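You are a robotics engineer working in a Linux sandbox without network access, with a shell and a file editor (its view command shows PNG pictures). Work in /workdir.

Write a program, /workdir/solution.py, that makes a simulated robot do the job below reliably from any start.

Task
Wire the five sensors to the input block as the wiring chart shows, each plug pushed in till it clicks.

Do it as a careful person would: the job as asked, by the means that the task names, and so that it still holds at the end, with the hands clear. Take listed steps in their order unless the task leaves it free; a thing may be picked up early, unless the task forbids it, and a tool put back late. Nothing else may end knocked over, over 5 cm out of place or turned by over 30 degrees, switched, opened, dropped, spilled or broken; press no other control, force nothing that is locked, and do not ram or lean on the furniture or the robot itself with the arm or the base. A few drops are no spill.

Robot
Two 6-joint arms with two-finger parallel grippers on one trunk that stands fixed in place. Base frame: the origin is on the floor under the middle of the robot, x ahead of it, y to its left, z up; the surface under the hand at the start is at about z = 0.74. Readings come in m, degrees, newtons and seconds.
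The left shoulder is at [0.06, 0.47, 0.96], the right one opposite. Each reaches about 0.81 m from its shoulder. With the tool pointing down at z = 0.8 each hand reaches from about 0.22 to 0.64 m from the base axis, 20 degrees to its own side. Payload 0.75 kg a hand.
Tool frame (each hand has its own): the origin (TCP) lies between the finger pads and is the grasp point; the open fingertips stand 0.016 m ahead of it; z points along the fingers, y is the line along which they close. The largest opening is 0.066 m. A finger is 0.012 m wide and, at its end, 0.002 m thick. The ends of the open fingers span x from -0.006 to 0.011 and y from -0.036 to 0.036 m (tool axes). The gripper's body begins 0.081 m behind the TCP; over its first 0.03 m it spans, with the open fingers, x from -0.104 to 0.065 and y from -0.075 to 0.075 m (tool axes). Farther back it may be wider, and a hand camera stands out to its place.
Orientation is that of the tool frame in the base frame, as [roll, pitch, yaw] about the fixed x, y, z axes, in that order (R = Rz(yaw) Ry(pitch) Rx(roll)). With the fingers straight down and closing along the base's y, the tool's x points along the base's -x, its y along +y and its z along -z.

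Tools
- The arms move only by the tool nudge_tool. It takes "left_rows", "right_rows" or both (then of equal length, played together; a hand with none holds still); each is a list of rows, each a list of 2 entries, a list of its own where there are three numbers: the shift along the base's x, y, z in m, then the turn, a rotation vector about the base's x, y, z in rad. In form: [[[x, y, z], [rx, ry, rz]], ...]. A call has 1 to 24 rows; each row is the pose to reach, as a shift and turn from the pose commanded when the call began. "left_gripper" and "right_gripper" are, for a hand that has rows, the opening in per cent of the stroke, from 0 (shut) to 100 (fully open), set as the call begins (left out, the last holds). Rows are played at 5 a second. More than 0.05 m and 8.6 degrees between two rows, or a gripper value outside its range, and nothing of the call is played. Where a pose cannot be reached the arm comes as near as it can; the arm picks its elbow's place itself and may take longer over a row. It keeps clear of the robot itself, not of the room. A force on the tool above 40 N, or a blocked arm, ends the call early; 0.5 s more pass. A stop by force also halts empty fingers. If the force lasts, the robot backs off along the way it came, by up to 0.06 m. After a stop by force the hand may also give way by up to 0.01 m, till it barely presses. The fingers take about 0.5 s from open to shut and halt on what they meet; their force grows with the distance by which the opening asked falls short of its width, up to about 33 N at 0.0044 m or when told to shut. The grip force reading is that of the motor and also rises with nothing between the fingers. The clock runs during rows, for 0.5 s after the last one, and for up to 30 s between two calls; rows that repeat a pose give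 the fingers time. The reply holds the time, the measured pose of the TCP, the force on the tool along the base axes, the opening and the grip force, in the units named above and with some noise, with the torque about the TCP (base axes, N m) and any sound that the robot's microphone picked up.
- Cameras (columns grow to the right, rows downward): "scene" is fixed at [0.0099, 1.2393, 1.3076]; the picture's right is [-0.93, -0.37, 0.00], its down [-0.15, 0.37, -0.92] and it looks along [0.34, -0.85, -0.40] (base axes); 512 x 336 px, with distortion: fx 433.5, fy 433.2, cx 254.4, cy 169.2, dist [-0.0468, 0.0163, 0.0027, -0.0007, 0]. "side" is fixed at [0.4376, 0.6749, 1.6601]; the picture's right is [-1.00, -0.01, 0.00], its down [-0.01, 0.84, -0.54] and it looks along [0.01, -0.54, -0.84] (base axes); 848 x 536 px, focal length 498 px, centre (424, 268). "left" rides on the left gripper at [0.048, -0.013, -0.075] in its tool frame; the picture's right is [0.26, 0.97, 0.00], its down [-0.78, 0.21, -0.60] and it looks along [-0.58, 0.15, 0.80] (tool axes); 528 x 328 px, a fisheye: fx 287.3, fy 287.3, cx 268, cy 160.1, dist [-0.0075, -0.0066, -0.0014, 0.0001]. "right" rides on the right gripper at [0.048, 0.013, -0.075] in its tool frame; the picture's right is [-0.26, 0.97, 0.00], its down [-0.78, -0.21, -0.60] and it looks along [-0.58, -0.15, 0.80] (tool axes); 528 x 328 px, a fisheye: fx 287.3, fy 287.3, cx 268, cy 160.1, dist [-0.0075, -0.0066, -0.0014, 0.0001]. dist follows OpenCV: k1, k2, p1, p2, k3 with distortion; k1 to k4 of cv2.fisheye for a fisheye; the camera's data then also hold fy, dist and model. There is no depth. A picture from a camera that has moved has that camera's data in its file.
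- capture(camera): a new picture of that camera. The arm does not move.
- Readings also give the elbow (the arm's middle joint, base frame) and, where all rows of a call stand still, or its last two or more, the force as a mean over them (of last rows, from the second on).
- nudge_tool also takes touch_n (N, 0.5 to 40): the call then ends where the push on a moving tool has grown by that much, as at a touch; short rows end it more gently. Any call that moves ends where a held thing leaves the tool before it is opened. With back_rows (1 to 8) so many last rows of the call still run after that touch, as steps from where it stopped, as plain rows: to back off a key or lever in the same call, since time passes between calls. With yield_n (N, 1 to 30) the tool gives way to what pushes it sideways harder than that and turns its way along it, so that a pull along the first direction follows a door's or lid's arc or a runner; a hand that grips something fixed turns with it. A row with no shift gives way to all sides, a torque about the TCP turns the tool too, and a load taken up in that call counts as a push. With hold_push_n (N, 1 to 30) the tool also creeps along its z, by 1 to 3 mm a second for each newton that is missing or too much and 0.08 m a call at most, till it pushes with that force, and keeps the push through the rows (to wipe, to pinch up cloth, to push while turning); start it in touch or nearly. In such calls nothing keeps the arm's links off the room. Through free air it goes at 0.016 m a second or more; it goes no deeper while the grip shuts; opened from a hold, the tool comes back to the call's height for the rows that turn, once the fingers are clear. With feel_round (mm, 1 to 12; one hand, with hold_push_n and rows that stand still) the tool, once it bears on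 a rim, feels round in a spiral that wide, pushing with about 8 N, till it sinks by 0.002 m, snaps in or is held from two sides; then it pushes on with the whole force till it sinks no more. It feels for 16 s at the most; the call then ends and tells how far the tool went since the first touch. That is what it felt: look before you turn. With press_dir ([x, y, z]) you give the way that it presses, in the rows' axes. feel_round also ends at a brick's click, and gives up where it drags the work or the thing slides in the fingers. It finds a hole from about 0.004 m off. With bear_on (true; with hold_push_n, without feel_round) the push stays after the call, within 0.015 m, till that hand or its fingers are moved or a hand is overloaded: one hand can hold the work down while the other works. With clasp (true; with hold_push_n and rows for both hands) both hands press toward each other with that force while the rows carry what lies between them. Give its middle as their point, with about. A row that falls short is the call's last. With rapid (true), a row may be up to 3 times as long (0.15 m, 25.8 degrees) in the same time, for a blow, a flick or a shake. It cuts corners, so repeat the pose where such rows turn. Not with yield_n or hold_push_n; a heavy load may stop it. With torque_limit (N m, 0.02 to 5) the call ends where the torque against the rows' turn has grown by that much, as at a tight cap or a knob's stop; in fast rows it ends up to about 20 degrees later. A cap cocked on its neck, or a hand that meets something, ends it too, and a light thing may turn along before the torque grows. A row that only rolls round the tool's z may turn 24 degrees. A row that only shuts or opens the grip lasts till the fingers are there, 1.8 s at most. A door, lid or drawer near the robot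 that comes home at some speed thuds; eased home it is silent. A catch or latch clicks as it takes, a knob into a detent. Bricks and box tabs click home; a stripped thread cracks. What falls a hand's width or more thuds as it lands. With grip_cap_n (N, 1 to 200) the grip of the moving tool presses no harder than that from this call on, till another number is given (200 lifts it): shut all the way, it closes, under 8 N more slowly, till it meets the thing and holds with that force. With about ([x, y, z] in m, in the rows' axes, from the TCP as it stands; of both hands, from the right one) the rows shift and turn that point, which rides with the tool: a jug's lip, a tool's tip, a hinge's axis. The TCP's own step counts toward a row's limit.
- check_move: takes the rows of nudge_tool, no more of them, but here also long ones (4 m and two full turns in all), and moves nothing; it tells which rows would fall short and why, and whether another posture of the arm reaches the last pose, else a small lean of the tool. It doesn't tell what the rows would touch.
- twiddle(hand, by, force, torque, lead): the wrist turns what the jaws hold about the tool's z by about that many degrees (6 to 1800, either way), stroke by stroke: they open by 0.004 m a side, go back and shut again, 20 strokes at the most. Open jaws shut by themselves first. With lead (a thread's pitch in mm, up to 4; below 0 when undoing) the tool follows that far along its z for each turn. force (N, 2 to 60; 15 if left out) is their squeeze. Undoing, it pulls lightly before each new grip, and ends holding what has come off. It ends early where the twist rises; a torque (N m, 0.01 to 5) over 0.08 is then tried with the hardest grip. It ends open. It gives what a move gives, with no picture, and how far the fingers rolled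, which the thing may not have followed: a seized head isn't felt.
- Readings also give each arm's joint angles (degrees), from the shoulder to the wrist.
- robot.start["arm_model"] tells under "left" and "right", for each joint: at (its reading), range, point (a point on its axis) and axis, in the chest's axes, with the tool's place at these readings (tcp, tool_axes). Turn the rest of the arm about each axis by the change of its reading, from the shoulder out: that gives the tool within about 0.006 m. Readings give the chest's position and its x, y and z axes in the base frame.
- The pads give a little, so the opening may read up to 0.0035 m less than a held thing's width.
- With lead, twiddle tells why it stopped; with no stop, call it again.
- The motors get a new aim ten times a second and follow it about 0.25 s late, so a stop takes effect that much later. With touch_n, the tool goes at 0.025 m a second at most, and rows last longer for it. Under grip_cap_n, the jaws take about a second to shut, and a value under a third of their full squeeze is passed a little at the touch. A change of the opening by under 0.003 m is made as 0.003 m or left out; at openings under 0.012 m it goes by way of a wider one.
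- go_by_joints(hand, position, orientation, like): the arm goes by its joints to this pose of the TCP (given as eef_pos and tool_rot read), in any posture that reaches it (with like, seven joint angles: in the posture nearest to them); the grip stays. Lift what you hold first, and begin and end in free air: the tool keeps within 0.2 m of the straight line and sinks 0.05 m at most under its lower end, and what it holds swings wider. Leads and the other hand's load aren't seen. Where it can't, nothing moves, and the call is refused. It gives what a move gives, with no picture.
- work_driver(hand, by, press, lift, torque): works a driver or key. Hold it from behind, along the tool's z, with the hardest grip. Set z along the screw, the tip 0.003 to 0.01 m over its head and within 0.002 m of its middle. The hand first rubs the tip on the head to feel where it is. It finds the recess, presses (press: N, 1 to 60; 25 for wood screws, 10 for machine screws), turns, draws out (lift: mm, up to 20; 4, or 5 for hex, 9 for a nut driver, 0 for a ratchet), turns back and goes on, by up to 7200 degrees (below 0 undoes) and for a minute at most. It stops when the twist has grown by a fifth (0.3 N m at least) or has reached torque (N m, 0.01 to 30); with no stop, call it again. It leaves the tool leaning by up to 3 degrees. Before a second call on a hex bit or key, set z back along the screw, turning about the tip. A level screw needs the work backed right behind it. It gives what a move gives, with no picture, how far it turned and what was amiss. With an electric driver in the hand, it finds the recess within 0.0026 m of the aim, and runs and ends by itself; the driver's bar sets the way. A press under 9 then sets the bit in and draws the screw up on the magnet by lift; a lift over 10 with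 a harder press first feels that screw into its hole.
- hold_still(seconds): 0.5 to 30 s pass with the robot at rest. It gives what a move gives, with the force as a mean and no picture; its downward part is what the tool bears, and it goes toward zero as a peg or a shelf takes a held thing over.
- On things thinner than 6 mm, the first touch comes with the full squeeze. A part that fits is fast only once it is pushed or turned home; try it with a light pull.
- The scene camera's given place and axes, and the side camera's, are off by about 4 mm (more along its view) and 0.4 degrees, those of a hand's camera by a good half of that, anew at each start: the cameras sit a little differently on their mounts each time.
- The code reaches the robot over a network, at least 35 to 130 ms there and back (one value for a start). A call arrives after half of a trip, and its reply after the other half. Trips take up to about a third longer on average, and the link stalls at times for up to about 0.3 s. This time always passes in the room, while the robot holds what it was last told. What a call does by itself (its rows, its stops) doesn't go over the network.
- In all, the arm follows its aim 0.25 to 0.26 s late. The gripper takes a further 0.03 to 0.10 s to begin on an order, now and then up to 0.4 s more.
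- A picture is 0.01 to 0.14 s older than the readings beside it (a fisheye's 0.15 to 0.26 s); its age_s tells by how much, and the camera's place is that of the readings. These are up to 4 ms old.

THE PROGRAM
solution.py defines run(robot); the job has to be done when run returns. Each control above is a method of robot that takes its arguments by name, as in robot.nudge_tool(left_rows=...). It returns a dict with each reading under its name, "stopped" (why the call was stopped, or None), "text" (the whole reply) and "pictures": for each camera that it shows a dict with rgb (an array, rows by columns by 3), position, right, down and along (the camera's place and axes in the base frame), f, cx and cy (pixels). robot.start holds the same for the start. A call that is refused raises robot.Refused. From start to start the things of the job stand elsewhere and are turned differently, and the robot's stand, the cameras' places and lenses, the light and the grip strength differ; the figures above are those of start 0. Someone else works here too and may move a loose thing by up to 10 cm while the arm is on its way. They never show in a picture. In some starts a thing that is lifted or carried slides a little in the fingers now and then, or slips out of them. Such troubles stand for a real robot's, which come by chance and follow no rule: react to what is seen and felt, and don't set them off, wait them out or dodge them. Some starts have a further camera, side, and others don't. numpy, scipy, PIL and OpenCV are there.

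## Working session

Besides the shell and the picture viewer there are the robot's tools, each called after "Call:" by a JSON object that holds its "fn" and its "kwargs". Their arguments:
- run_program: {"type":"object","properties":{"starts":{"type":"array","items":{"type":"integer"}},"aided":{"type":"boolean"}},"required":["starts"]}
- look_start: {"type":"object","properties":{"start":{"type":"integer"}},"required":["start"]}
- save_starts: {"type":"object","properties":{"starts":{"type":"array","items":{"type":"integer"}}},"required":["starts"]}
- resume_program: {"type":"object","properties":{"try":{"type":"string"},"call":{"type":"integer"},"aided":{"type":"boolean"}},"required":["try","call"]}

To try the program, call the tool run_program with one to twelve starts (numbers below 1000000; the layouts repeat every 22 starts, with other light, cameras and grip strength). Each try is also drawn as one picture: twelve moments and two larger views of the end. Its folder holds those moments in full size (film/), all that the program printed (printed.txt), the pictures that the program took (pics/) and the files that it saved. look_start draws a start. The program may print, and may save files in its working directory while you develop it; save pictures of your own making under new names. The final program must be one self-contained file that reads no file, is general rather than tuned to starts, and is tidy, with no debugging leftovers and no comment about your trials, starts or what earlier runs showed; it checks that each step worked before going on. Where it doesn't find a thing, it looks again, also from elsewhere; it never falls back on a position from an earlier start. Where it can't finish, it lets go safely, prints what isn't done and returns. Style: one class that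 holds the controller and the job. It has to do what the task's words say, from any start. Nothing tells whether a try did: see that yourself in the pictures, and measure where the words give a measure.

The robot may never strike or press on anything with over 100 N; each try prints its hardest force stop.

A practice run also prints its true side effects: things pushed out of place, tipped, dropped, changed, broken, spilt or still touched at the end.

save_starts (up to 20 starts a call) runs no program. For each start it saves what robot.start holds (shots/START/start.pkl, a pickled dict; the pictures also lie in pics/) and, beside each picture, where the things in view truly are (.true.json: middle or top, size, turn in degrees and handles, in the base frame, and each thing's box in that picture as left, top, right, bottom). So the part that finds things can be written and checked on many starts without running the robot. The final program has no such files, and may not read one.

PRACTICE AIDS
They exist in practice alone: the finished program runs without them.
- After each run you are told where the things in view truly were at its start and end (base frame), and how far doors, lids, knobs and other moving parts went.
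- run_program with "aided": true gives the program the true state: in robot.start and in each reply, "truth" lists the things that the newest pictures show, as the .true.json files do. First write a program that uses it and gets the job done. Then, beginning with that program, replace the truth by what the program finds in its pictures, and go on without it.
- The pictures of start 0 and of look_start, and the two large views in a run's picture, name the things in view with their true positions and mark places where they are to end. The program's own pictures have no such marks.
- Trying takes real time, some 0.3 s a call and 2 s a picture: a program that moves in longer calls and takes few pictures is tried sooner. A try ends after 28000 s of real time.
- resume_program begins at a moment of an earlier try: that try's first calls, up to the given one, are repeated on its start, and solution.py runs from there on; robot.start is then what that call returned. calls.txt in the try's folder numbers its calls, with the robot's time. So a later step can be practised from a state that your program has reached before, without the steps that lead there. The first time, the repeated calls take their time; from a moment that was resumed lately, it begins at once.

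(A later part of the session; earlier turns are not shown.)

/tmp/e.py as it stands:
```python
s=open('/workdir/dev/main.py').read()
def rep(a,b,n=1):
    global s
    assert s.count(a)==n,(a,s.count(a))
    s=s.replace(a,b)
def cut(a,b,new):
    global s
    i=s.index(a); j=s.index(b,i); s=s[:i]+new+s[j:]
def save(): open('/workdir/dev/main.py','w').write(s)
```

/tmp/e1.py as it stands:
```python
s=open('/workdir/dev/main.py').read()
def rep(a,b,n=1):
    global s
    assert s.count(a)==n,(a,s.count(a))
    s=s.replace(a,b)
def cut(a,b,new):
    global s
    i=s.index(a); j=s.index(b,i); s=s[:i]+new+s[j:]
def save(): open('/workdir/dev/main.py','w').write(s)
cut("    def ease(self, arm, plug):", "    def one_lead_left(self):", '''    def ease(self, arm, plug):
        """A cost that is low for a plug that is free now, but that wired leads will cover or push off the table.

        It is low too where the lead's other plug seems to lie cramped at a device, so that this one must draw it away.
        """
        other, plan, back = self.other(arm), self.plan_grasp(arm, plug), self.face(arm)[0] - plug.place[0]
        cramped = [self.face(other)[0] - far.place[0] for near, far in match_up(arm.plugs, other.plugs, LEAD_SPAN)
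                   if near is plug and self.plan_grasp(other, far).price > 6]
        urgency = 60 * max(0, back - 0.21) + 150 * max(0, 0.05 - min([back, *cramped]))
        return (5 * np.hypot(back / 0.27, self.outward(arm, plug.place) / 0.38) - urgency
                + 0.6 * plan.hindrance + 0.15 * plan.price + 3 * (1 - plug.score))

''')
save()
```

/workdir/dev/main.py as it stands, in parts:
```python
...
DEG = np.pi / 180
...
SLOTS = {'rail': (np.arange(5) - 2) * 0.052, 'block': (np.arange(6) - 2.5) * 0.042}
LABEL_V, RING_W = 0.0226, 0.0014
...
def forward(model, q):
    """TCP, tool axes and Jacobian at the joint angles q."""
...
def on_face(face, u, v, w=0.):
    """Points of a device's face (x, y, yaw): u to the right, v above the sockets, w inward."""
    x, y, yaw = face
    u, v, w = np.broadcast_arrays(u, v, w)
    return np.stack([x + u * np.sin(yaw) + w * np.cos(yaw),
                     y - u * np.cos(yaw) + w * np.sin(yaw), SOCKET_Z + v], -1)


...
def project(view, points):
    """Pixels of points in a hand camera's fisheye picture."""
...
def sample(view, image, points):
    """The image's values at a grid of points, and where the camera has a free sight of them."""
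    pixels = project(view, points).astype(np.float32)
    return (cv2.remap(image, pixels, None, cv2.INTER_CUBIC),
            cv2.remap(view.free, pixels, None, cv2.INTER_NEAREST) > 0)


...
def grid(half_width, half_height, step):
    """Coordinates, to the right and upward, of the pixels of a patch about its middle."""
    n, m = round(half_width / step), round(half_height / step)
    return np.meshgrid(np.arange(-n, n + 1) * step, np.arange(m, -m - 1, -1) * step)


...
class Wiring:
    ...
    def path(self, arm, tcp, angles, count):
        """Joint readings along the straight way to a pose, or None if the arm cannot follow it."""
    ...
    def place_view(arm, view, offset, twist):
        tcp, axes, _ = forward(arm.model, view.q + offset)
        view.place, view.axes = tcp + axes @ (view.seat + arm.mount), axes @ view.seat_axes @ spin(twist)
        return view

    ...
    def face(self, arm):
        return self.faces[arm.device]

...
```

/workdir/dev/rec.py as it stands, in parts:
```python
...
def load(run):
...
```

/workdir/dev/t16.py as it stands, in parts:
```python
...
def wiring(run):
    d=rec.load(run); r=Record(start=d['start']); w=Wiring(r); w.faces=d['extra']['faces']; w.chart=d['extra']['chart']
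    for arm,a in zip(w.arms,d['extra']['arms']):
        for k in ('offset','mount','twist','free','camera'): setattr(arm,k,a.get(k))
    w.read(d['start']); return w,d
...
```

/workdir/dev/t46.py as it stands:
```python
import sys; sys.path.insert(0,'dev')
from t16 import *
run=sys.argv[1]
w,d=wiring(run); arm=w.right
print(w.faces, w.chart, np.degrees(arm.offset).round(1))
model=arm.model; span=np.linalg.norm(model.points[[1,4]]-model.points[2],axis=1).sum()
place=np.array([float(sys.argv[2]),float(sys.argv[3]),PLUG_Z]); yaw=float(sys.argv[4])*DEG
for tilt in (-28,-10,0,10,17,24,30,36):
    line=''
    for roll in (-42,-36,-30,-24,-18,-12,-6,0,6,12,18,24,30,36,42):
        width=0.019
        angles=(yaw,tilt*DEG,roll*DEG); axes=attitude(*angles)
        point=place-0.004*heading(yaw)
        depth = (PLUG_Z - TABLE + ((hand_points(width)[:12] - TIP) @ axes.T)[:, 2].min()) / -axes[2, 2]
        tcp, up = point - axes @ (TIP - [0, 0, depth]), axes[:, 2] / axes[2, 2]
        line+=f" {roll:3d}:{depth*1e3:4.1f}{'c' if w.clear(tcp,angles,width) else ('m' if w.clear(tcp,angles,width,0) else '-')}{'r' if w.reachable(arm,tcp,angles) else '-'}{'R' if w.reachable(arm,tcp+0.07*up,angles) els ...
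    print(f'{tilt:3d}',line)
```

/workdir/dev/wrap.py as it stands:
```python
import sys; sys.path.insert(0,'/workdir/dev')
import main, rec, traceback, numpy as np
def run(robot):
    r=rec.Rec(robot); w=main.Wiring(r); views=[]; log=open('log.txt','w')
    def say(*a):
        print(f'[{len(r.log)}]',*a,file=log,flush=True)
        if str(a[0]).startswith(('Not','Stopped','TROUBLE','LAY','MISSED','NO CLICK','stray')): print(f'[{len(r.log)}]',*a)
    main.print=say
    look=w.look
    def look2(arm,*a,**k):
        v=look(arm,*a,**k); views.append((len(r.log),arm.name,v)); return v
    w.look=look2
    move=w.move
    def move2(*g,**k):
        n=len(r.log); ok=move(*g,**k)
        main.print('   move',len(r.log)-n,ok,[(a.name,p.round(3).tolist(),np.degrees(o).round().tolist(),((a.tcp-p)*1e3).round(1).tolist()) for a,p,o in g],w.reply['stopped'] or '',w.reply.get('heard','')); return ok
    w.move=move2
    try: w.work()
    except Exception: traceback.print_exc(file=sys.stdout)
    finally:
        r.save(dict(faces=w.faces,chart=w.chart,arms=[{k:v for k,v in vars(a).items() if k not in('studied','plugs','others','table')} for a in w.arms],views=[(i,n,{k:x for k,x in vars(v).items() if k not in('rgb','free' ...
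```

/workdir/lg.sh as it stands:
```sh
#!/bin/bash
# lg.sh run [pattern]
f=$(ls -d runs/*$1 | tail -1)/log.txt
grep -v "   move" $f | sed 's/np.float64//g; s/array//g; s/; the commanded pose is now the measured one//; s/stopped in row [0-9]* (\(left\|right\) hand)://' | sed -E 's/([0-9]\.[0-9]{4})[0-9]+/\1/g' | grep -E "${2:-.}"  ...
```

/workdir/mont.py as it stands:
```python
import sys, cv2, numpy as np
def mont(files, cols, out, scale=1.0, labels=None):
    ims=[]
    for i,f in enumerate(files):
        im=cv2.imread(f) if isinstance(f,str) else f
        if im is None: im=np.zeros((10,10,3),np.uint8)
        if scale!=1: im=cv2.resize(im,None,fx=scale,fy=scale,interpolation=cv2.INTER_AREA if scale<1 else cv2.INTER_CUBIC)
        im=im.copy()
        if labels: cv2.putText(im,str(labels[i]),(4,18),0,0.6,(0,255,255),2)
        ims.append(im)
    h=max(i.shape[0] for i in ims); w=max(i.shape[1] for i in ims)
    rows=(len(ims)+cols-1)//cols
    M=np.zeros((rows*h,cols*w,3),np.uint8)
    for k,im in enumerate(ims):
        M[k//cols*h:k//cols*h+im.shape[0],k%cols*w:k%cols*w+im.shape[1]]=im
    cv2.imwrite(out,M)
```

```bash
cd /workdir && ./lg.sh 046_start395 "push right|try right" 220 | sed -n 1,32p; cat > solution.py <<'EOF'
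def run(robot):
    r=robot.capture(camera='right')
    print(r['right_eef_pos'], r['right_tool_rot'])
    for t in r['truth']:
        if t['name']=='sensor plug': print({k:v for k,v in t.items() if k!='size'})
EOF
```

```text
[180] push right 0 0.033   [-35.3   0.    1. ] [0.2 0.  0.2] [-5. -3.  4.]
[181] push right 0 0.0305   [-30.5  -0.7   1.3] [0.5 0.4 0.3] [-10.  -6.   4.]
[182] push right 0 0.028   [-29.2  -0.6   0.9] [0.4 0.3 0.3] [-9. -7.  4.]
[183] push right 0 0   [-24.8   1.5  -1.9] [-0.1 -0.5 -0. ] [-6. -4.  3.] [0. 0. 0.] [-4. -2.  1.]
[184] push right 0 5   [-24.7   1.3  -2.1] [ 0.5 -0.3 -0.1] [-12.  -5.   4.] [5. 0. 0.] [ 2. -2.  1.]
[185] push right 0 10   [-24.8   1.5  -2.6] [ 0.8 -0.  -0.1] [-9.  1.  2.] [10.  0.  0.] [-0. -8.  3.]
[186] push right 0 14   [-24.7   1.8  -2.4] [ 0.  -0.3 -0.1] [-11.   1.   2.] [14.  0.  0.] [ 1. -8.  3.]
[187] try right [0. 0.] [ 0.1  0.9 29.2] rim 0.0255 14
[192] push right 0 0.033   [-34.1   1.2  -1.5] [-0.  0. -0.] [-9. -5.  6.]
[193] push right 0 0.0305   [-29.1   0.1  -2.3] [ 0.  0. -0.] [-10.  -7.   4.]
[194] push right 0 0.028   [-28.    0.2  -1. ] [-0.3 -0.1  0. ] [-8. -6.  4.]
[195] push right 0 0   [-24.6   2.4  -1.3] [-0.  -0.1  0.1] [-13.  -9.   4.] [0. 0. 0.] [ 3.  2. -1.]
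[196] push right 0 5   [-24.6   2.4  -1.2] [-0.1 -0.4  0.1] [-14.  -4.   5.] [5. 0. 0.] [ 4. -3. -2.]
[197] push right 0 10   [-24.7   3.6  -1.4] [-0.2 -0.6  0.4] [-19.  -6.   6.] [10.  0.  0.] [ 9. -1. -2.]
[198] push right 0 14   [-24.7   4.   -1.3] [-0.2 -0.5  0.2] [-25.  -8.   3.] [14.  0.  0.] [15.  1.  0.]
[199] try right [-0.2 -1. ] [-0.7 -1.  27.9] rim 0.0248 14
[204] push right 0 0.033   [-30.7  -1.5   7.1] [0.8 1.  0.5] [-9. -6.  4.]
[205] push right 0 0.0305   [-29.7  -1.2   4.3] [0.2 0.1 0.6] [-6. -4.  3.]
[206] push right 0 0.028   [-27.5  -1.9   1. ] [ 0.1  0.2 -0. ] [-7. -4.  4.]
[207] push right 0 0   [-24.7  -0.3  -0.7] [ 0.2 -0.1 -0.1] [-13.  -9.   5.] [0. 0. 0.] [ 4.  2. -0.]
[208] push right 0 5   [-24.6  -0.2  -0.5] [ 0.2 -0.3  0.3] [-4.  1.  2.] [5. 0. 0.] [-5. -7.  2.]
[209] push right 0 10   [-24.6  -0.1  -0.4] [ 0.2 -0.4  0.1] [-22.  -9.   6.] [10.  0.  0.] [13.  3. -1.]
[210] push right 0 14   [-24.6   0.2  -0.3] [ 0.1 -0.5 -0.1] [-26.  -9.   5.] [14.  0.  0.] [17.  2. -0.]
[211] try right [ 1.5 -0.5] [ 1.5  1.  27.5] rim 0.0247 14
[216] push right 0 0.033   [-33.4  -2.2  -0.7] [0.1 0.1 0.2] [-9. -5.  4.]
[217] push right 0 0.0305   [-31.   -0.1  -1.6] [0.4 0.3 0.3] [-10.  -6.   4.]
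[218] push right 0 0.028   [-28.5  -1.3  -1.2] [-0.3 -0.1  0. ] [-10.  -7.   4.]
[219] push right 0 0   [-24.8   1.3  -2.3] [ 0.  -0.3  0. ] [-12.  -7.   5.] [0. 0. 0.] [ 2.  1. -0.]
[220] push right 0 5   [-24.7   1.9  -2.1] [-0.1 -0.6  0.1] [-19. -10.   6.] [5. 0. 0.] [ 9.  4. -2.]
[221] push right 0 10   [-24.5   2.6  -2.2] [-0.  -0.5  0.2] [-21.  -8.   5.] [10.  0.  0.] [11.  2. -1.]
[222] push right 0 14   [-24.5   2.8  -2.3] [ 0.4 -0.2  0.2] [-15.  -2.   2.] [14.  0.  0.] [ 5. -4.  2.]
[223] try right [ 1.2 -1.2] [ 0.8 -1.2 28.5] rim 0.0256 14
```

Call:
{"fn": "resume_program", "kwargs": {"try": "046_start395", "call": 180, "aided": true}}

```text
start 395: the program crashed; ended at 267 s after 1 calls; force stops 0; side effects: sw lead4 b is still touched; picture: runs/047_start395/film.png
truly, at the start (base frame, m): sensor lead middle [0.419, 0.118, 0.743]; sensor plug middle [0.401, 0.453, 0.747], turned 3.0 degrees; sensor plug middle [0.436, -0.216, 0.747], turned -176.0 degrees; sensor lead middle [0.536, 0.233, 0.743]; sensor plug middle [0.488, 0.561, 0.746], turned -179.0 degrees; sensor plug middle [0.601, -0.094, 0.746], turned 8.0 degrees; sensor lead middle [0.486, 0.155, 0.743]; sensor plug middle [0.48, 0.49, 0.747], turned 0.0 degrees; sensor plug middle [0.49, -0.179, 0.747], turned -179.0 degrees; sensor lead middle [0.526, 0.193, 0.744]; sensor plug middle [0.521, 0.527, 0.746], turned -176.0 degrees; sensor plug middle [0.522, -0.141, 0.746], turned -1.0 degrees; sensor lead middle [0.562, 0.098, 0.744]; sensor plug middle [0.582, 0.432, 0.746], turned 180.0 degrees; sensor plug middle [0.543, -0.236, 0.746], turned -3.0 degrees
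truly, at the end (base frame, m): sensor lead middle [0.41, 0.118, 0.743]; sensor plug middle [0.401, 0.453, 0.747], turned 3.0 degrees; sensor plug middle [0.435, -0.214, 0.747], turned -170.0 degrees; sensor lead middle [0.492, 0.355, 0.744]; sensor plug middle [0.415, 0.679, 0.746], turned -175.0 degrees; sensor plug middle [0.579, 0.032, 0.746], turned 12.0 degrees; sensor lead middle [0.468, 0.156, 0.743]; sensor plug middle [0.478, 0.489, 0.746], turned 1.0 degrees; sensor plug middle [0.485, -0.175, 0.746], turned -163.0 degrees; sensor lead middle [0.523, 0.193, 0.744]; sensor plug middle [0.521, 0.527, 0.746], turned -177.0 degrees; sensor plug middle [0.522, -0.141, 0.746], turned -8.0 degrees; sensor lead middle [0.438, 0.221, 0.757]; sensor plug middle [0.599, 0.395, 0.789], turned 86.0 degrees; sensor plug middle [0.58, 0.054, 0.792], turned -90.0 degrees; wiring chart middle [0.918, 0.147, 0.873], turned -79.0 degrees
Traceback (most recent call last):
  File "solution.py", line 3, in run
    print(r['right_eef_pos'], r['right_tool_rot'])
          ~^^^^^^^^^^^^^^^^^
KeyError: 'right_eef_pos'
```

```bash
cd /workdir && cp dev/wrap.py solution.py; cat > dev/t50.py <<'EOF'
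import sys; sys.path.insert(0,'dev')
from t16 import *
from mont import mont
ims=[];lab=[]
for a in sys.argv[1:]:
    run,sel=a.split(':'); w,d=wiring(run)
    for c in map(int,sel.split(',')):
        v=[v for v in d['views'] if v.call<=c and getattr(v,'tag','')=='held' and v.arm=='right'][-1]; arm=w.right
        w.place_view(arm,v,arm.offset,arm.twist)
        S=4; im=cv2.resize(v.rgb[...,::-1].astype(np.uint8),None,fx=S,fy=S,interpolation=cv2.INTER_CUBIC)
        im=np.clip(255*(im/255.)**0.6,0,255).astype(np.uint8)
        t=np.linspace(0,2*np.pi,32)
        dots=lambda P,col: [cv2.circle(im,tuple(np.round(p).astype(int).tolist()),1,col,-1) for p in (project(v,P)+0.5)*S-0.5]
        for u in SLOTS[arm.device]: dots(on_face(w.face(arm),u+0.0097*np.cos(t),0.0097*np.sin(t),-RING_W),(0,255,0))
        tcp,axes,_=forward(arm.model,v.q+arm.offset); p=tcp+axes@v.held.place; ax=axes@v.held.axis; y=axes[:,1]; z=np.cross(ax,y)
        for al,r in((-0.025,0.003),(-0.015,0.0068),(0.0075,0.0068),(0.016,0.0062),(0.0245,0.0025)):
            dots(p+al*ax+r*(np.outer(np.cos(t),y)+np.outer(np.sin(t),z)),(0,0,255))
        cx,cy=(project(v,p)*S).astype(int)
        im=np.pad(im,((400,400),(400,400),(0,0)))[cy+400-250:cy+400+330,cx+400-230:cx+400+230]
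        ims.append(np.ascontiguousarray(im[::-1,::-1])); lab.append(f'{run}:{v.call}')
mont(ims,4,'v/a.png',1,lab)
EOF
python3 dev/t50.py 046_start395:155,167,377,607 046_start417:135,199 045_start351:128,288
```

```text
(no output)
```

View /workdir/v/a.png

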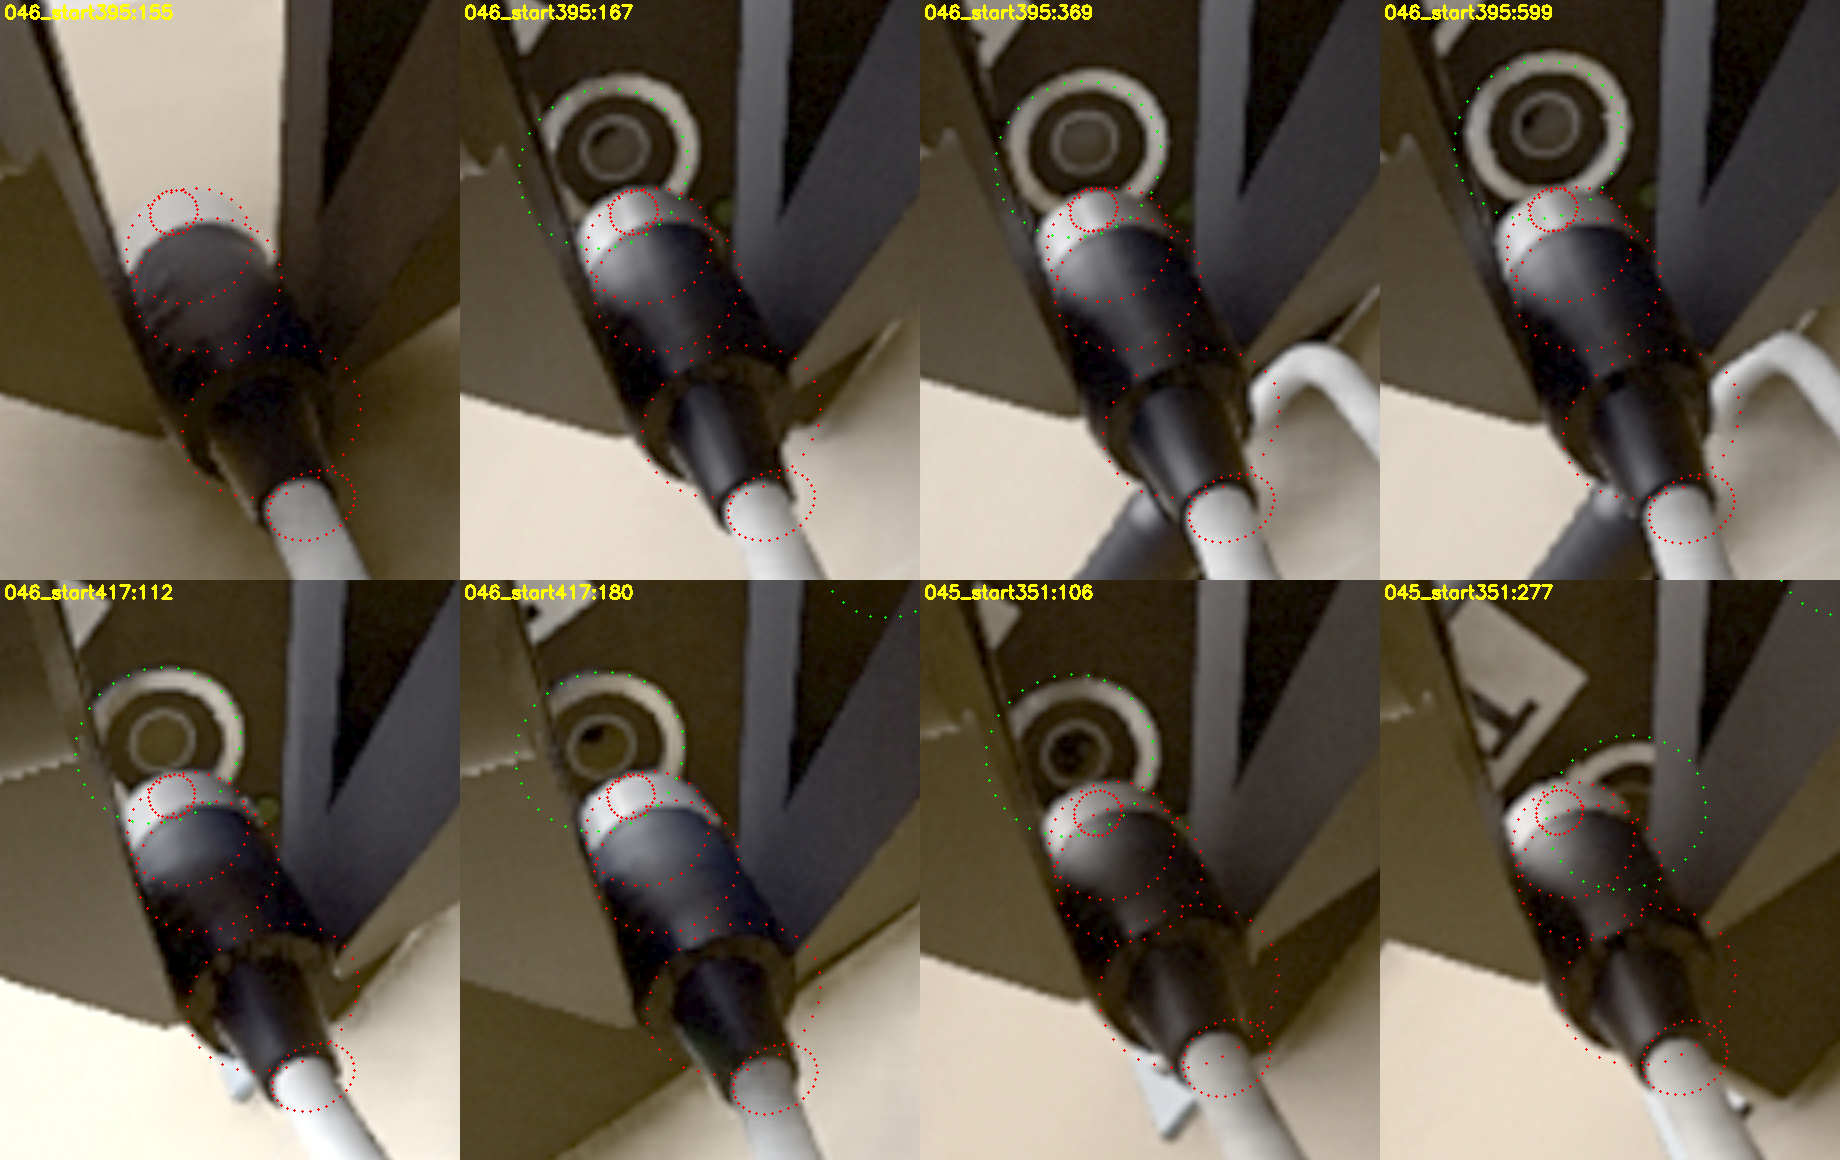

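```bash
cd /workdir && for r in 373 417; do ./lg.sh 046_start$r "=====|survey right|pick|tug|MISSED|lowest" 200 | head -12; done; ./lg.sh 046_start417 "survey right|pick|MISSED|lowest|close" 200 | sed -n '/\[34[0-9]\]/,/\[47[0-9]\]/p' | head -40; for p in "0.601 -0.066 -77" "0.595 -0.031 -76" "0.588 0.006 -76" "0.573 0.066 -73"; do echo $p; python3 dev/t46.py 046_start351 $p | sed -n 2,5p | cut -c1-4,94-; done
```

```text
[35] ===== AIR 1
[43] survey right [(0.434, -0.21, -87, (0.91)), (0.488, -0.173, -89, (0.9)), (0.519, -0.134, -90, (0.9)), (0.541, -0.229, -91, (0.89)), (0.599, -0.086, -79, (0.89))]
[45] pick left (([0.4906, 0.5568, 0.747 ]), 92, (0.94)) (0.0, (0.0), (([92., 10.,  0.]), (0.024), (0.0)))
[51]   lowest 0.0004 gap 0.0118 [-2. -1.  2.]
[58] survey right [(0.486, -0.174, -89, (0.9)), (0.434, -0.211, -87, (0.9)), (0.519, -0.135, -90, (0.89)), (0.541, -0.23, -91, (0.89)), (0.594, -0.065, -78, (0.88))]
[58] tug [((0.0218), (0.657))]
[60] pick right (([ 0.5944, -0.0649,  0.747 ]), -77, (0.88)) (0.0, (7.26), (([-77.,   0.,  24.]), 0.019, (0.0)))
[66]   lowest -0.0003 gap 0.0126 [-6. -4.  3.]
[83] survey right [(0.423, -0.279, -92, (0.9)), (0.486, -0.173, -88, (0.9)), (0.544, -0.229, -88, (0.89)), (0.519, -0.135, -89, (0.83)), (0.434, -0.21, -85, (0.81))]
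[85] pick right (([ 0.422 , -0.2802,  0.747 ]), -91, (0.92)) (0.0, (0.0), (([-91.,  30.,   0.]), (0.024), (0.0)))
[91]   lowest 0.0002 gap 0.0118 [-2. -1.  4.]
[127] ===== BEAM 2
[43] ===== AIR 1
[51] survey right [(0.435, -0.21, -87, (0.93)), (0.489, -0.173, -88, (0.93)), (0.542, -0.229, -92, (0.92)), (0.52, -0.134, -90, (0.91)), (0.599, -0.086, -80, (0.91))]
[53] pick left (([0.4913, 0.5567, 0.747 ]), 91, (0.94)) (0.0, (0.0), (([91., 10.,  0.]), (0.024), (0.0)))
[59]   lowest 0.0003 gap 0.0118 [-8. -1.  5.]
[66] survey right [(0.487, -0.173, -88, (0.93)), (0.435, -0.21, -88, (0.92)), (0.542, -0.229, -91, (0.92)), (0.52, -0.134, -90, (0.91)), (0.596, -0.066, -77, (0.87))]
[66] tug [((0.0198), (0.657))]
[68] pick right (([ 0.5959, -0.0664,  0.747 ]), -77, (0.89)) (0.0, (7.26), (([-77.,   0.,  24.]), 0.019, (0.0)))
[74]   lowest 0.0 gap 0.0124 [-6. -4.  3.]
[91] survey right [(0.437, -0.21, -88, (0.93)), (0.437, -0.282, -107, (0.92)), (0.545, -0.228, -90, (0.92)), (0.515, -0.134, -90, (0.9)), (0.487, -0.173, -90, (0.9))]
[93] pick right (([ 0.4382, -0.2813,  0.747 ]), -108, (0.93)) (0.0, (0.0), (([-108.,   30.,    0.]), (0.024), (0.0)))
[99]   lowest 0.0002 gap 0.0118 [5. 5. 7.]
[137] ===== BEAM 2
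0.601 -0.066 -77
-28  5.2---   6: 3.8---  12: 2.6--R  18: 1.3-rR  24: 0.1-rR  30:-1.1-rR  36:-2.4mrR  42:-3.8crR
-10  6.2---   6: 5.0---  12: 3.9---  18: 2.8--R  24: 1.7mrR  30: 0.5crR  36:-0.6crR  42:-1.9crR
  0  7.0---   6: 5.8---  12: 4.7---  18: 3.6---  24: 2.5m-R  30: 1.4crR  36: 0.3crR  42:-0.9crR
 10  6.2---   6: 5.0---  12: 3.9---  18: 2.8m--  24: 1.7c--  30: 0.5c-R  36:-0.6crR  42:-1.9crR
0.595 -0.031 -76
-28  5.2---   6: 3.8---  12: 2.6---  18: 1.3--R  24: 0.1-rR  30:-1.1-rR  36:-2.4-rR  42:-3.8-rR
-10  6.2---   6: 5.0---  12: 3.9---  18: 2.8---  24: 1.7m-R  30: 0.5crR  36:-0.6crR  42:-1.9crR
  0  7.0---   6: 5.8---  12: 4.7---  18: 3.6m--  24: 2.5c-R  30: 1.4c-R  36: 0.3crR  42:-0.9crR
 10  6.2---   6: 5.0---  12: 3.9---  18: 2.8c--  24: 1.7c--  30: 0.5c-R  36:-0.6c-R  42:-1.9c-R
0.588 0.006 -76
-28  5.2---   6: 3.8---  12: 2.6---  18: 1.3--R  24: 0.1--R  30:-1.1-rR  36:-2.4-rR  42:-3.8-rR
-10  6.2---   6: 5.0---  12: 3.9---  18: 2.8m--  24: 1.7m-R  30: 0.5c-R  36:-0.6crR  42:-1.9crR
  0  7.0---   6: 5.8---  12: 4.7m--  18: 3.6c--  24: 2.5c--  30: 1.4c-R  36: 0.3c-R  42:-0.9c-R
 10  6.2---   6: 5.0---  12: 3.9c--  18: 2.8c--  24: 1.7c--  30: 0.5c--  36:-0.6c--  42:-1.9c-R
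0.573 0.066 -73
-28  5.2---   6: 3.8---  12: 2.6---  18: 1.3---  24: 0.1--R  30:-1.1--R  36:-2.4--R  42:-3.8m-R
-10  6.2---   6: 5.0---  12: 3.9---  18: 2.8m--  24: 1.7c--  30: 0.5c-R  36:-0.6c-R  42:-1.9c-R
  0  7.0m--   6: 5.8c--  12: 4.7c--  18: 3.6c--  24: 2.5c--  30: 1.4c--  36: 0.3c--  42:-0.9c-R
 10  6.2c--   6: 5.0c--  12: 3.9c--  18: 2.8c--  24: 1.7c--  30: 0.5c--  36:-0.6c--  42:-1.9c--
```

View /workdir/runs/046_start395/film.png

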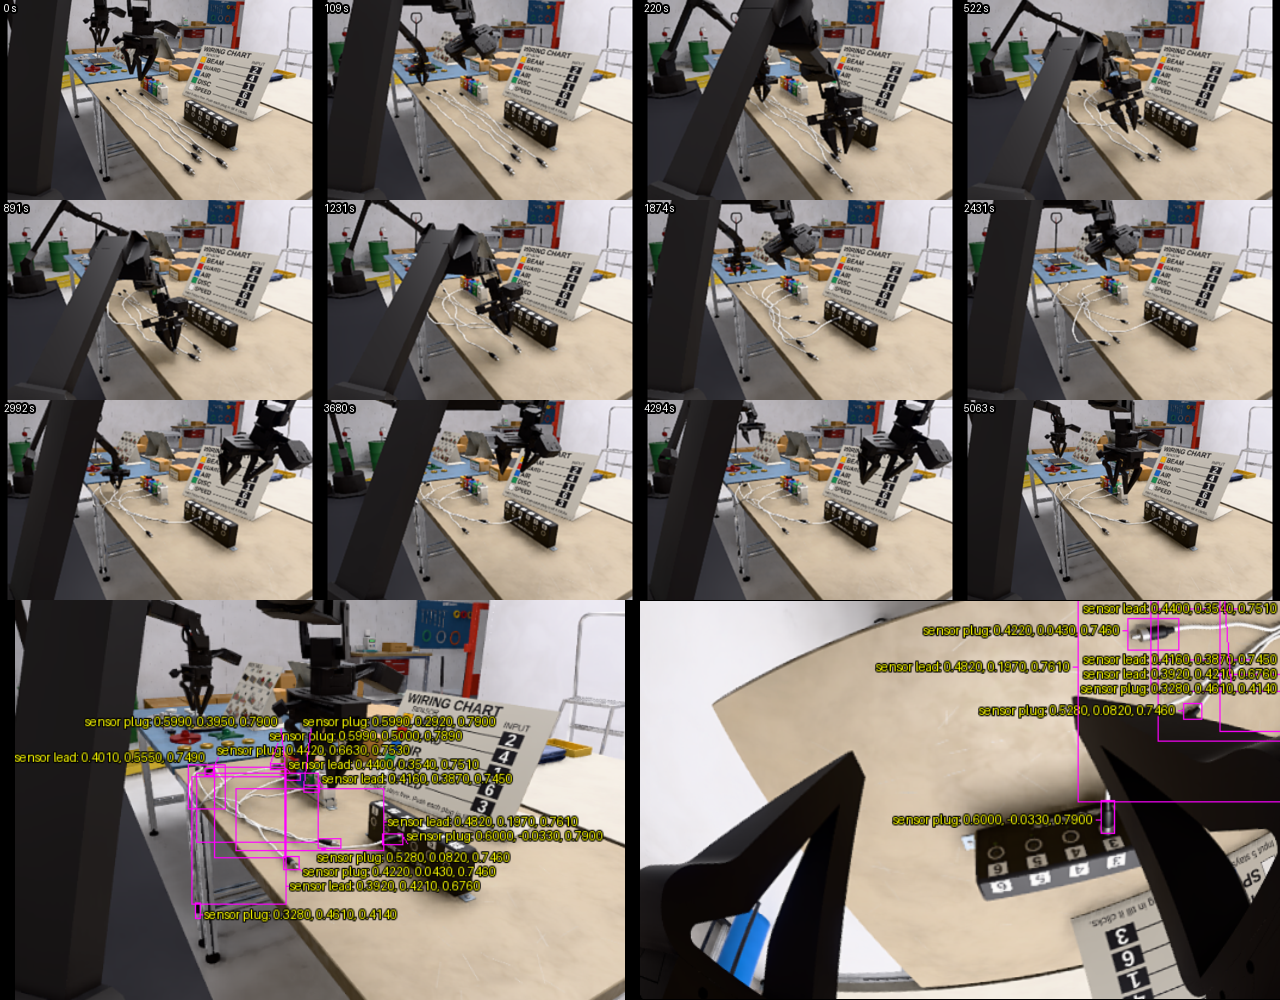

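```bash
cd /workdir && ./lg.sh 046_start395 "=====|survey|pick|tug|TROUBLE|stray|LAY|stretch|MISSED|SNAG" 190 | awk -F'[][]' '$2>730 && $2<1500' | sed 's/[()]//g' | cut -c1-170
```

```text
[738] survey right [0.427, -0.147, -85, 0.94, 0.483, -0.169, -76, 0.94, 0.52, -0.133, -97, 0.93, 0.573, 0.04, -75, 0.81]
[738] stray right [ 0.425 -0.148  0.747] [ 0.427 -0.147  0.747]
[740] pick right [ 0.4269, -0.148 ,  0.747 ], -86, 0.94 0.0, 0.0, [-86.,  30.,   0.], 0.024, 0.0
[755] ===== BEAM 2
[771] survey left [0.525, 0.523, 91, 0.9, 0.419, 0.677, 95, 0.9, 0.48, 0.485, 91, 0.9, 0.405, 0.499, 80, 0.88]
[771] survey right [0.482, -0.169, -76, 0.94, 0.428, -0.136, -84, 0.94, 0.52, -0.133, -97, 0.92, 0.573, 0.04, -75, 0.82]
[773] pick left [0.4808, 0.4852, 0.747 ], 91, 0.92 0.0, 0.0, [91., 10.,  0.], 0.024, 0.0
[794] survey right [0.428, -0.136, -84, 0.93, 0.478, -0.149, -84, 0.93, 0.52, -0.133, -97, 0.93, 0.573, 0.04, -74, 0.81]
[794] tug [0.0196, 0.658]
[796] pick right [ 0.4783, -0.1485,  0.747 ], -84, 0.94 0.0, 0.28, [-84.,  24.,   6.], 0.024, 0.0
[806] stretch 0.6645 0.0262 [ 1. -6. -1.] [ 6. 11. -4.] 
[836] LAY DOWN right [ 0.425 -0.042  0.765]
[855] survey right [0.435, -0.057, -85, 0.94, 0.428, -0.131, -81, 0.93, 0.52, -0.132, -97, 0.92, 0.568, 0.04, -77, 0.82]
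[855] stray right [ 0.425 -0.042  0.747] None
[855] TROUBLE a plug for the block was not found
[857] ===== SPEED 3
[873] survey left [0.414, 0.677, 99, 0.9, 0.525, 0.523, 91, 0.88, 0.402, 0.499, 68, 0.88]
[873] survey right [0.428, -0.132, -81, 0.94, 0.434, -0.058, -85, 0.93, 0.52, -0.133, -97, 0.93, 0.569, 0.039, -77, 0.82]
[875] pick left [0.524 , 0.5228, 0.747 ], 91, 0.93 0.0, 0.0, [91., 10.,  0.], 0.024, 0.0
[897] survey right [0.434, -0.056, -84, 0.93, 0.428, -0.131, -81, 0.93, 0.522, -0.099, -90, 0.92, 0.568, 0.04, -77, 0.82]
[897] tug [0.0341, 0.651]
[899] pick right [ 0.5221, -0.0985,  0.747 ], -90, 0.93 0.0, 3.14, [-90.,   0.,   6.], 0.024, 0.0
[909] stretch 0.6641 0.03 [-6. -5.  1.] [10. 13. -3.] 
[910] LAY DOWN right [ 0.425 -0.217  0.765]
[929] survey right [0.422, -0.219, -85, 0.94, 0.428, -0.135, -76, 0.93, 0.435, -0.076, -81, 0.93, 0.571, 0.038, -66, 0.83]
[929] stray right [ 0.423 -0.218  0.747] [ 0.422 -0.219  0.747]
[931] pick right [ 0.4225, -0.2191,  0.747 ], -85, 0.94 0.0, 0.0, [-85.,  24.,   0.], 0.024, 0.0
[941] stretch 0.6469 0.0046 [ 7. -4. -4.] [ 7.  6. -5.] 
[942] stretch 0.6696 0.0373 [  6. -11.  -5.] [ 6. 14. -4.] 
[973] ===== GUARD 4
[989] survey left [0.414, 0.663, 94, 0.9, 0.402, 0.498, 67, 0.82]
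[989] survey right [0.426, -0.135, -69, 0.94, 0.432, -0.069, -77, 0.9, 0.567, 0.055, -41, 0.84]
[991] pick left [0.4024, 0.4994, 0.747 ], 66, 0.85 0.06, 0.0, [66., 10.,  0.], 0.0232, 0.0
[1012] survey right [0.426, -0.134, -69, 0.94, 0.431, -0.069, -78, 0.91, 0.567, 0.055, -41, 0.84]
[1012] tug []
[1025] survey right [0.427, -0.135, -69, 0.93, 0.432, -0.069, -78, 0.9, 0.567, 0.055, -41, 0.84]
[1025] tug []
[1038] survey right [0.425, -0.135, -68, 0.94, 0.432, -0.068, -78, 0.9, 0.568, 0.055, -41, 0.83]
[1038] tug []
[1051] survey right [0.426, -0.135, -68, 0.94, 0.567, 0.056, -41, 0.91, 0.431, -0.068, -78, 0.91]
[1051] tug []
[1064] survey right [0.426, -0.135, -67, 0.93, 0.567, 0.055, -41, 0.91, 0.432, -0.068, -78, 0.9]
[1064] tug []
[1084] survey left [0.414, 0.662, 94, 0.9, 0.489, 0.646, 73, 0.89]
[1084] survey right [0.426, -0.135, -67, 0.94, 0.432, -0.068, -78, 0.91, 0.567, 0.055, -41, 0.91]
[1086] pick left [0.413 , 0.6612, 0.747 ], 94, 0.92 0.0, 0.0, [94., 10.,  0.], 0.024, 0.0
[1107] survey right [0.425, -0.133, -74, 0.93, 0.549, 0.063, -48, 0.91, 0.428, -0.05, -83, 0.9]
[1107] tug [0.0182, 0.739, 0.0079, 0.64]
[1127] survey left [0.493, 0.661, 74, 0.89, 0.416, 0.689, 96, 0.89]
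[1127] survey right [0.425, -0.134, -74, 0.93, 0.55, 0.064, -48, 0.91, 0.426, -0.051, -83, 0.9]
[1129] pick left [0.4911, 0.6604, 0.747 ], 74, 0.92 0.0, 0.0, [74., 10.,  0.], 0.024, 0.0
[1144] survey right [0.425, -0.133, -75, 0.94, 0.55, 0.063, -49, 0.91, 0.427, -0.051, -84, 0.89, 0.527, 0.103, 21, 0.87]
[1144] tug []
[1158] survey left [0.49, 0.687, 75, 0.9, 0.416, 0.688, 97, 0.89]
[1158] survey right [0.425, -0.133, -74, 0.93, 0.549, 0.063, -48, 0.91, 0.426, -0.051, -83, 0.9, 0.526, 0.103, 21, 0.87]
[1160] pick left [0.4878, 0.6858, 0.747 ], 75, 0.92 2.0, 0.0, [75., 10.,  0.], 0.024, 0.0
[1175] survey right [0.425, -0.133, -74, 0.93, 0.549, 0.064, -48, 0.9, 0.426, -0.051, -83, 0.9, 0.523, 0.11, 6, 0.85]
[1175] tug [0.0076, 0.602]
[1193] survey left [0.415, 0.686, 97, 0.89, 0.486, 0.711, 77, 0.88]
[1193] survey right [0.425, -0.134, -74, 0.93, 0.549, 0.064, -48, 0.91, 0.426, -0.051, -83, 0.9, 0.523, 0.112, 9, 0.86]
[1195] pick left [0.4855, 0.7107, 0.747 ], 77, 0.92 2.0, 0.0, [77., 10.,  0.], 0.024, 0.0
[1210] survey right [0.425, -0.133, -74, 0.93, 0.549, 0.064, -48, 0.91, 0.426, -0.051, -83, 0.9, 0.512, 0.133, 5, 0.85]
[1210] tug [0.0206, 0.607]
[1228] survey left [0.415, 0.687, 97, 0.9, 0.489, 0.739, 79, 0.88]
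[1228] survey right [0.425, -0.133, -75, 0.93, 0.549, 0.063, -48, 0.91, 0.426, -0.051, -83, 0.89, 0.512, 0.134, 7, 0.85]
[1230] pick left [0.4151, 0.6861, 0.747 ], 96, 0.92 2.0, 0.0, [96., 10.,  0.], 0.024, 0.0
[1251] survey right [0.422, -0.125, -80, 0.94, 0.534, 0.077, -54, 0.91, 0.425, -0.032, -85, 0.89]
[1251] tug [0.0185, 0.744, 0.0142, 0.644, 0.0078, 0.837]
[1273] survey left [0.42, 0.708, 97, 0.9, 0.508, 0.142, 19, 0.88, 0.49, 0.747, 81, 0.75]
[1273] survey right [0.422, -0.125, -79, 0.93, 0.534, 0.077, -54, 0.9, 0.424, -0.033, -85, 0.9, 0.488, 0.149, -169, 0.78]
[1275] pick left [0.508 , 0.1436, 0.747 ], 19, 0.9 0.12, 0.0, [19., 10.,  0.], 0.0225, 0.0
[1297] survey right [0.423, -0.125, -80, 0.93, 0.534, 0.074, -52, 0.91, 0.424, -0.034, -83, 0.89]
[1297] tug []
[1310] survey right [0.423, -0.125, -81, 0.93, 0.534, 0.074, -52, 0.91, 0.426, -0.034, -83, 0.9]
[1310] tug []
[1323] survey right [0.423, -0.125, -81, 0.94, 0.533, 0.074, -52, 0.91, 0.426, -0.034, -83, 0.89]
[1323] tug []
[1336] survey right [0.422, -0.125, -81, 0.93, 0.535, 0.074, -52, 0.91, 0.426, -0.034, -84, 0.9]
[1336] tug []
[1349] survey right [0.423, -0.125, -80, 0.93, 0.534, 0.074, -51, 0.91, 0.426, -0.034, -83, 0.89]
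[1349] tug []
[1373] survey left [0.419, 0.702, 96, 0.9, 0.494, 0.74, 79, 0.89, 0.486, 0.304, 57, 0.75]
[1373] survey right [0.424, -0.125, -80, 0.93, 0.533, 0.074, -50, 0.91, 0.426, -0.034, -82, 0.89]
[1375] pick left [0.4882, 0.3058, 0.747 ], 58, 0.75 0.4, 0.0, [58., 10.,  0.], 0.024, 0.038
[1401] survey right [0.423, -0.13, -76, 0.93, 0.425, -0.047, -72, 0.91, 0.541, 0.064, -44, 0.91]
[1401] tug [-0.005, 0.465, -0.0099, 0.277, -0.0124, 0.384]
[1414] survey right [0.415, -0.111, -81, 0.93, 0.54, 0.064, -44, 0.92, 0.426, -0.047, -72, 0.91]
[1414] tug [0.019, 0.476]
[1427] survey right [0.409, -0.077, -82, 0.92, 0.541, 0.064, -43, 0.91, 0.425, -0.047, -72, 0.91]
[1427] tug [0.0342, 0.472]
[1440] survey right [0.425, -0.047, -71, 0.91, 0.54, 0.065, -43, 0.91, 0.399, -0.039, -81, 0.91]
[1440] tug [0.0376, 0.467]
[1453] survey right [0.425, -0.047, -72, 0.92, 0.54, 0.064, -43, 0.92, 0.391, -0.011, -78, 0.88]
[1453] tug [0.0276, 0.47]
[1477] survey left [0.493, 0.732, 90, 0.9, 0.423, 0.685, 96, 0.89, 0.457, 0.306, 50, 0.75]
[1477] survey right [0.39, -0.016, -48, 0.92, 0.539, 0.062, -44, 0.91, 0.426, -0.046, -71, 0.91]
[1479] pick left [0.4611, 0.3075, 0.747 ], 52, 0.72 0.67, 0.0, [52., 10.,  0.], 0.024, 0.056
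[1492] MISSED left 0.0
```

```bash
cd /workdir && cp dev/main.py dev/main_v13.py; cat /tmp/e.py - > /tmp/e1.py <<'EOF'
rep('''def lead_contrast(view, face, slot):''','''def ring_offset(view, face, slot):
    """How far to the right of and above its expected place a socket's ring is seen, and how clearly."""
    spots, around = np.dstack(grid(0.005, 0.005, 0.0002)).reshape(-1, 2), np.arange(0, 360, 7.5) * DEG
    circles = [on_face(face, slot + spots[:, :1] + radius * np.cos(around), spots[:, 1:] + radius * np.sin(around),
                       -RING_W) for radius in (0.0064, 0.0086, 0.0108)]
    inside, ring, outside = [np.log(np.abs(sample(view, view.rgb.min(-1), points)[0]) + 10) for points in circles]
    scores = np.clip(ring - np.maximum(inside, outside), 0, 1.5).mean(1)
    return spots[scores.argmax()], scores.max()


def lead_contrast(view, face, slot):''')
save()
EOF
python3 /tmp/e1.py; cat > dev/t51.py <<'EOF'
import sys; sys.path.insert(0,'dev')
from main import *
import pickle
T=pickle.load(open('/tmp/tries.pkl','rb'))
R=[]
for t in T:
    v=Record(**{**vars(t['view']),'rgb':t['view'].rgb.astype(np.float32)})
    o,s=ring_offset(v,t['face'],SLOTS[t['kind']][t['slot']]); R.append((t,o*1e3,s))
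for name in('left','right'):
  for slot in range(6):
    r=[(o,s) for t,o,s in R if t['arm']==name and t['slot']==slot and abs(t['roll'])<10*DEG]
    if not r: continue
    o=np.array([a for a,_ in r]); s=np.array([b for _,b in r])
    print(name,slot,len(r),'score',np.percentile(s,[0,10,50,100]).round(2),'mean',o.mean(0).round(2),'sd',o.std(0).round(2),'max',np.abs(o).max(0).round(1), 'max>0.5',np.abs(o[s>0.5]).max(0).round(1) if (s>0.5).any() else '')
for t,o,s in R:
    if np.abs(o).max()>1.3 and s>0.3 and '395' not in t['run']: print(t['run'],t['call'],t['arm'],t['slot'],o.round(1),round(s,2),t['entry'],t['result'])
EOF
python3 dev/t51.py
```

```text
left 0 52 score [0.62 0.86 1.01 1.41] mean [-0.33 -0.44] sd [0.28 0.35] max [1.  1.8] max>0.5 [1.  1.8]
left 1 52 score [0.75 0.89 1.1  1.42] mean [-0.44 -0.35] sd [0.27 0.31] max [1.  1.2] max>0.5 [1.  1.2]
left 2 53 score [0.66 0.85 1.   1.45] mean [-0.34 -0.4 ] sd [0.22 0.21] max [1.  0.8] max>0.5 [1.  0.8]
left 3 49 score [0.79 0.89 1.08 1.41] mean [-0.44 -0.35] sd [0.27 0.27] max [1. 1.] max>0.5 [1. 1.]
left 4 54 score [0.06 0.1  0.24 0.47] mean [-0.54 -0.02] sd [1.12 1.11] max [5. 4.] max>0.5 
right 0 37 score [0.73 0.89 1.05 1.37] mean [ 0.06 -0.11] sd [0.22 0.3 ] max [0.4 0.8] max>0.5 [0.4 0.8]
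right 1 44 score [0.7  0.93 1.14 1.45] mean [ 0.1  -0.13] sd [0.19 0.26] max [0.6 0.6] max>0.5 [0.6 0.6]
right 2 46 score [0.93 0.98 1.09 1.46] mean [ 0.13 -0.1 ] sd [0.2  0.25] max [0.6 0.6] max>0.5 [0.6 0.6]
right 3 46 score [0.88 0.99 1.16 1.47] mean [ 0.13 -0.15] sd [0.23 0.23] max [0.6 0.6] max>0.5 [0.6 0.6]
right 5 50 score [0.69 0.97 1.13 1.41] mean [ 0.13 -0.14] sd [0.3  0.36] max [0.6 1.2] max>0.5 [0.6 1.2]
037_start322 245 left 4 [-5.   1.4] 0.31 [-0.3 -0.6 27.5] click
044_start347 171 left 0 [-0.8 -1.8] 1.01 [ 0.1  0.8 28.3] click
046_start351 255 right 1 [ 0.6 -1.6] 1.24 [ 0.1 -1.2 28.8] click
046_start373 125 right 0 [ 1.4 -0.6] 0.81 [ 0.5 -0.3 29.5] click
```

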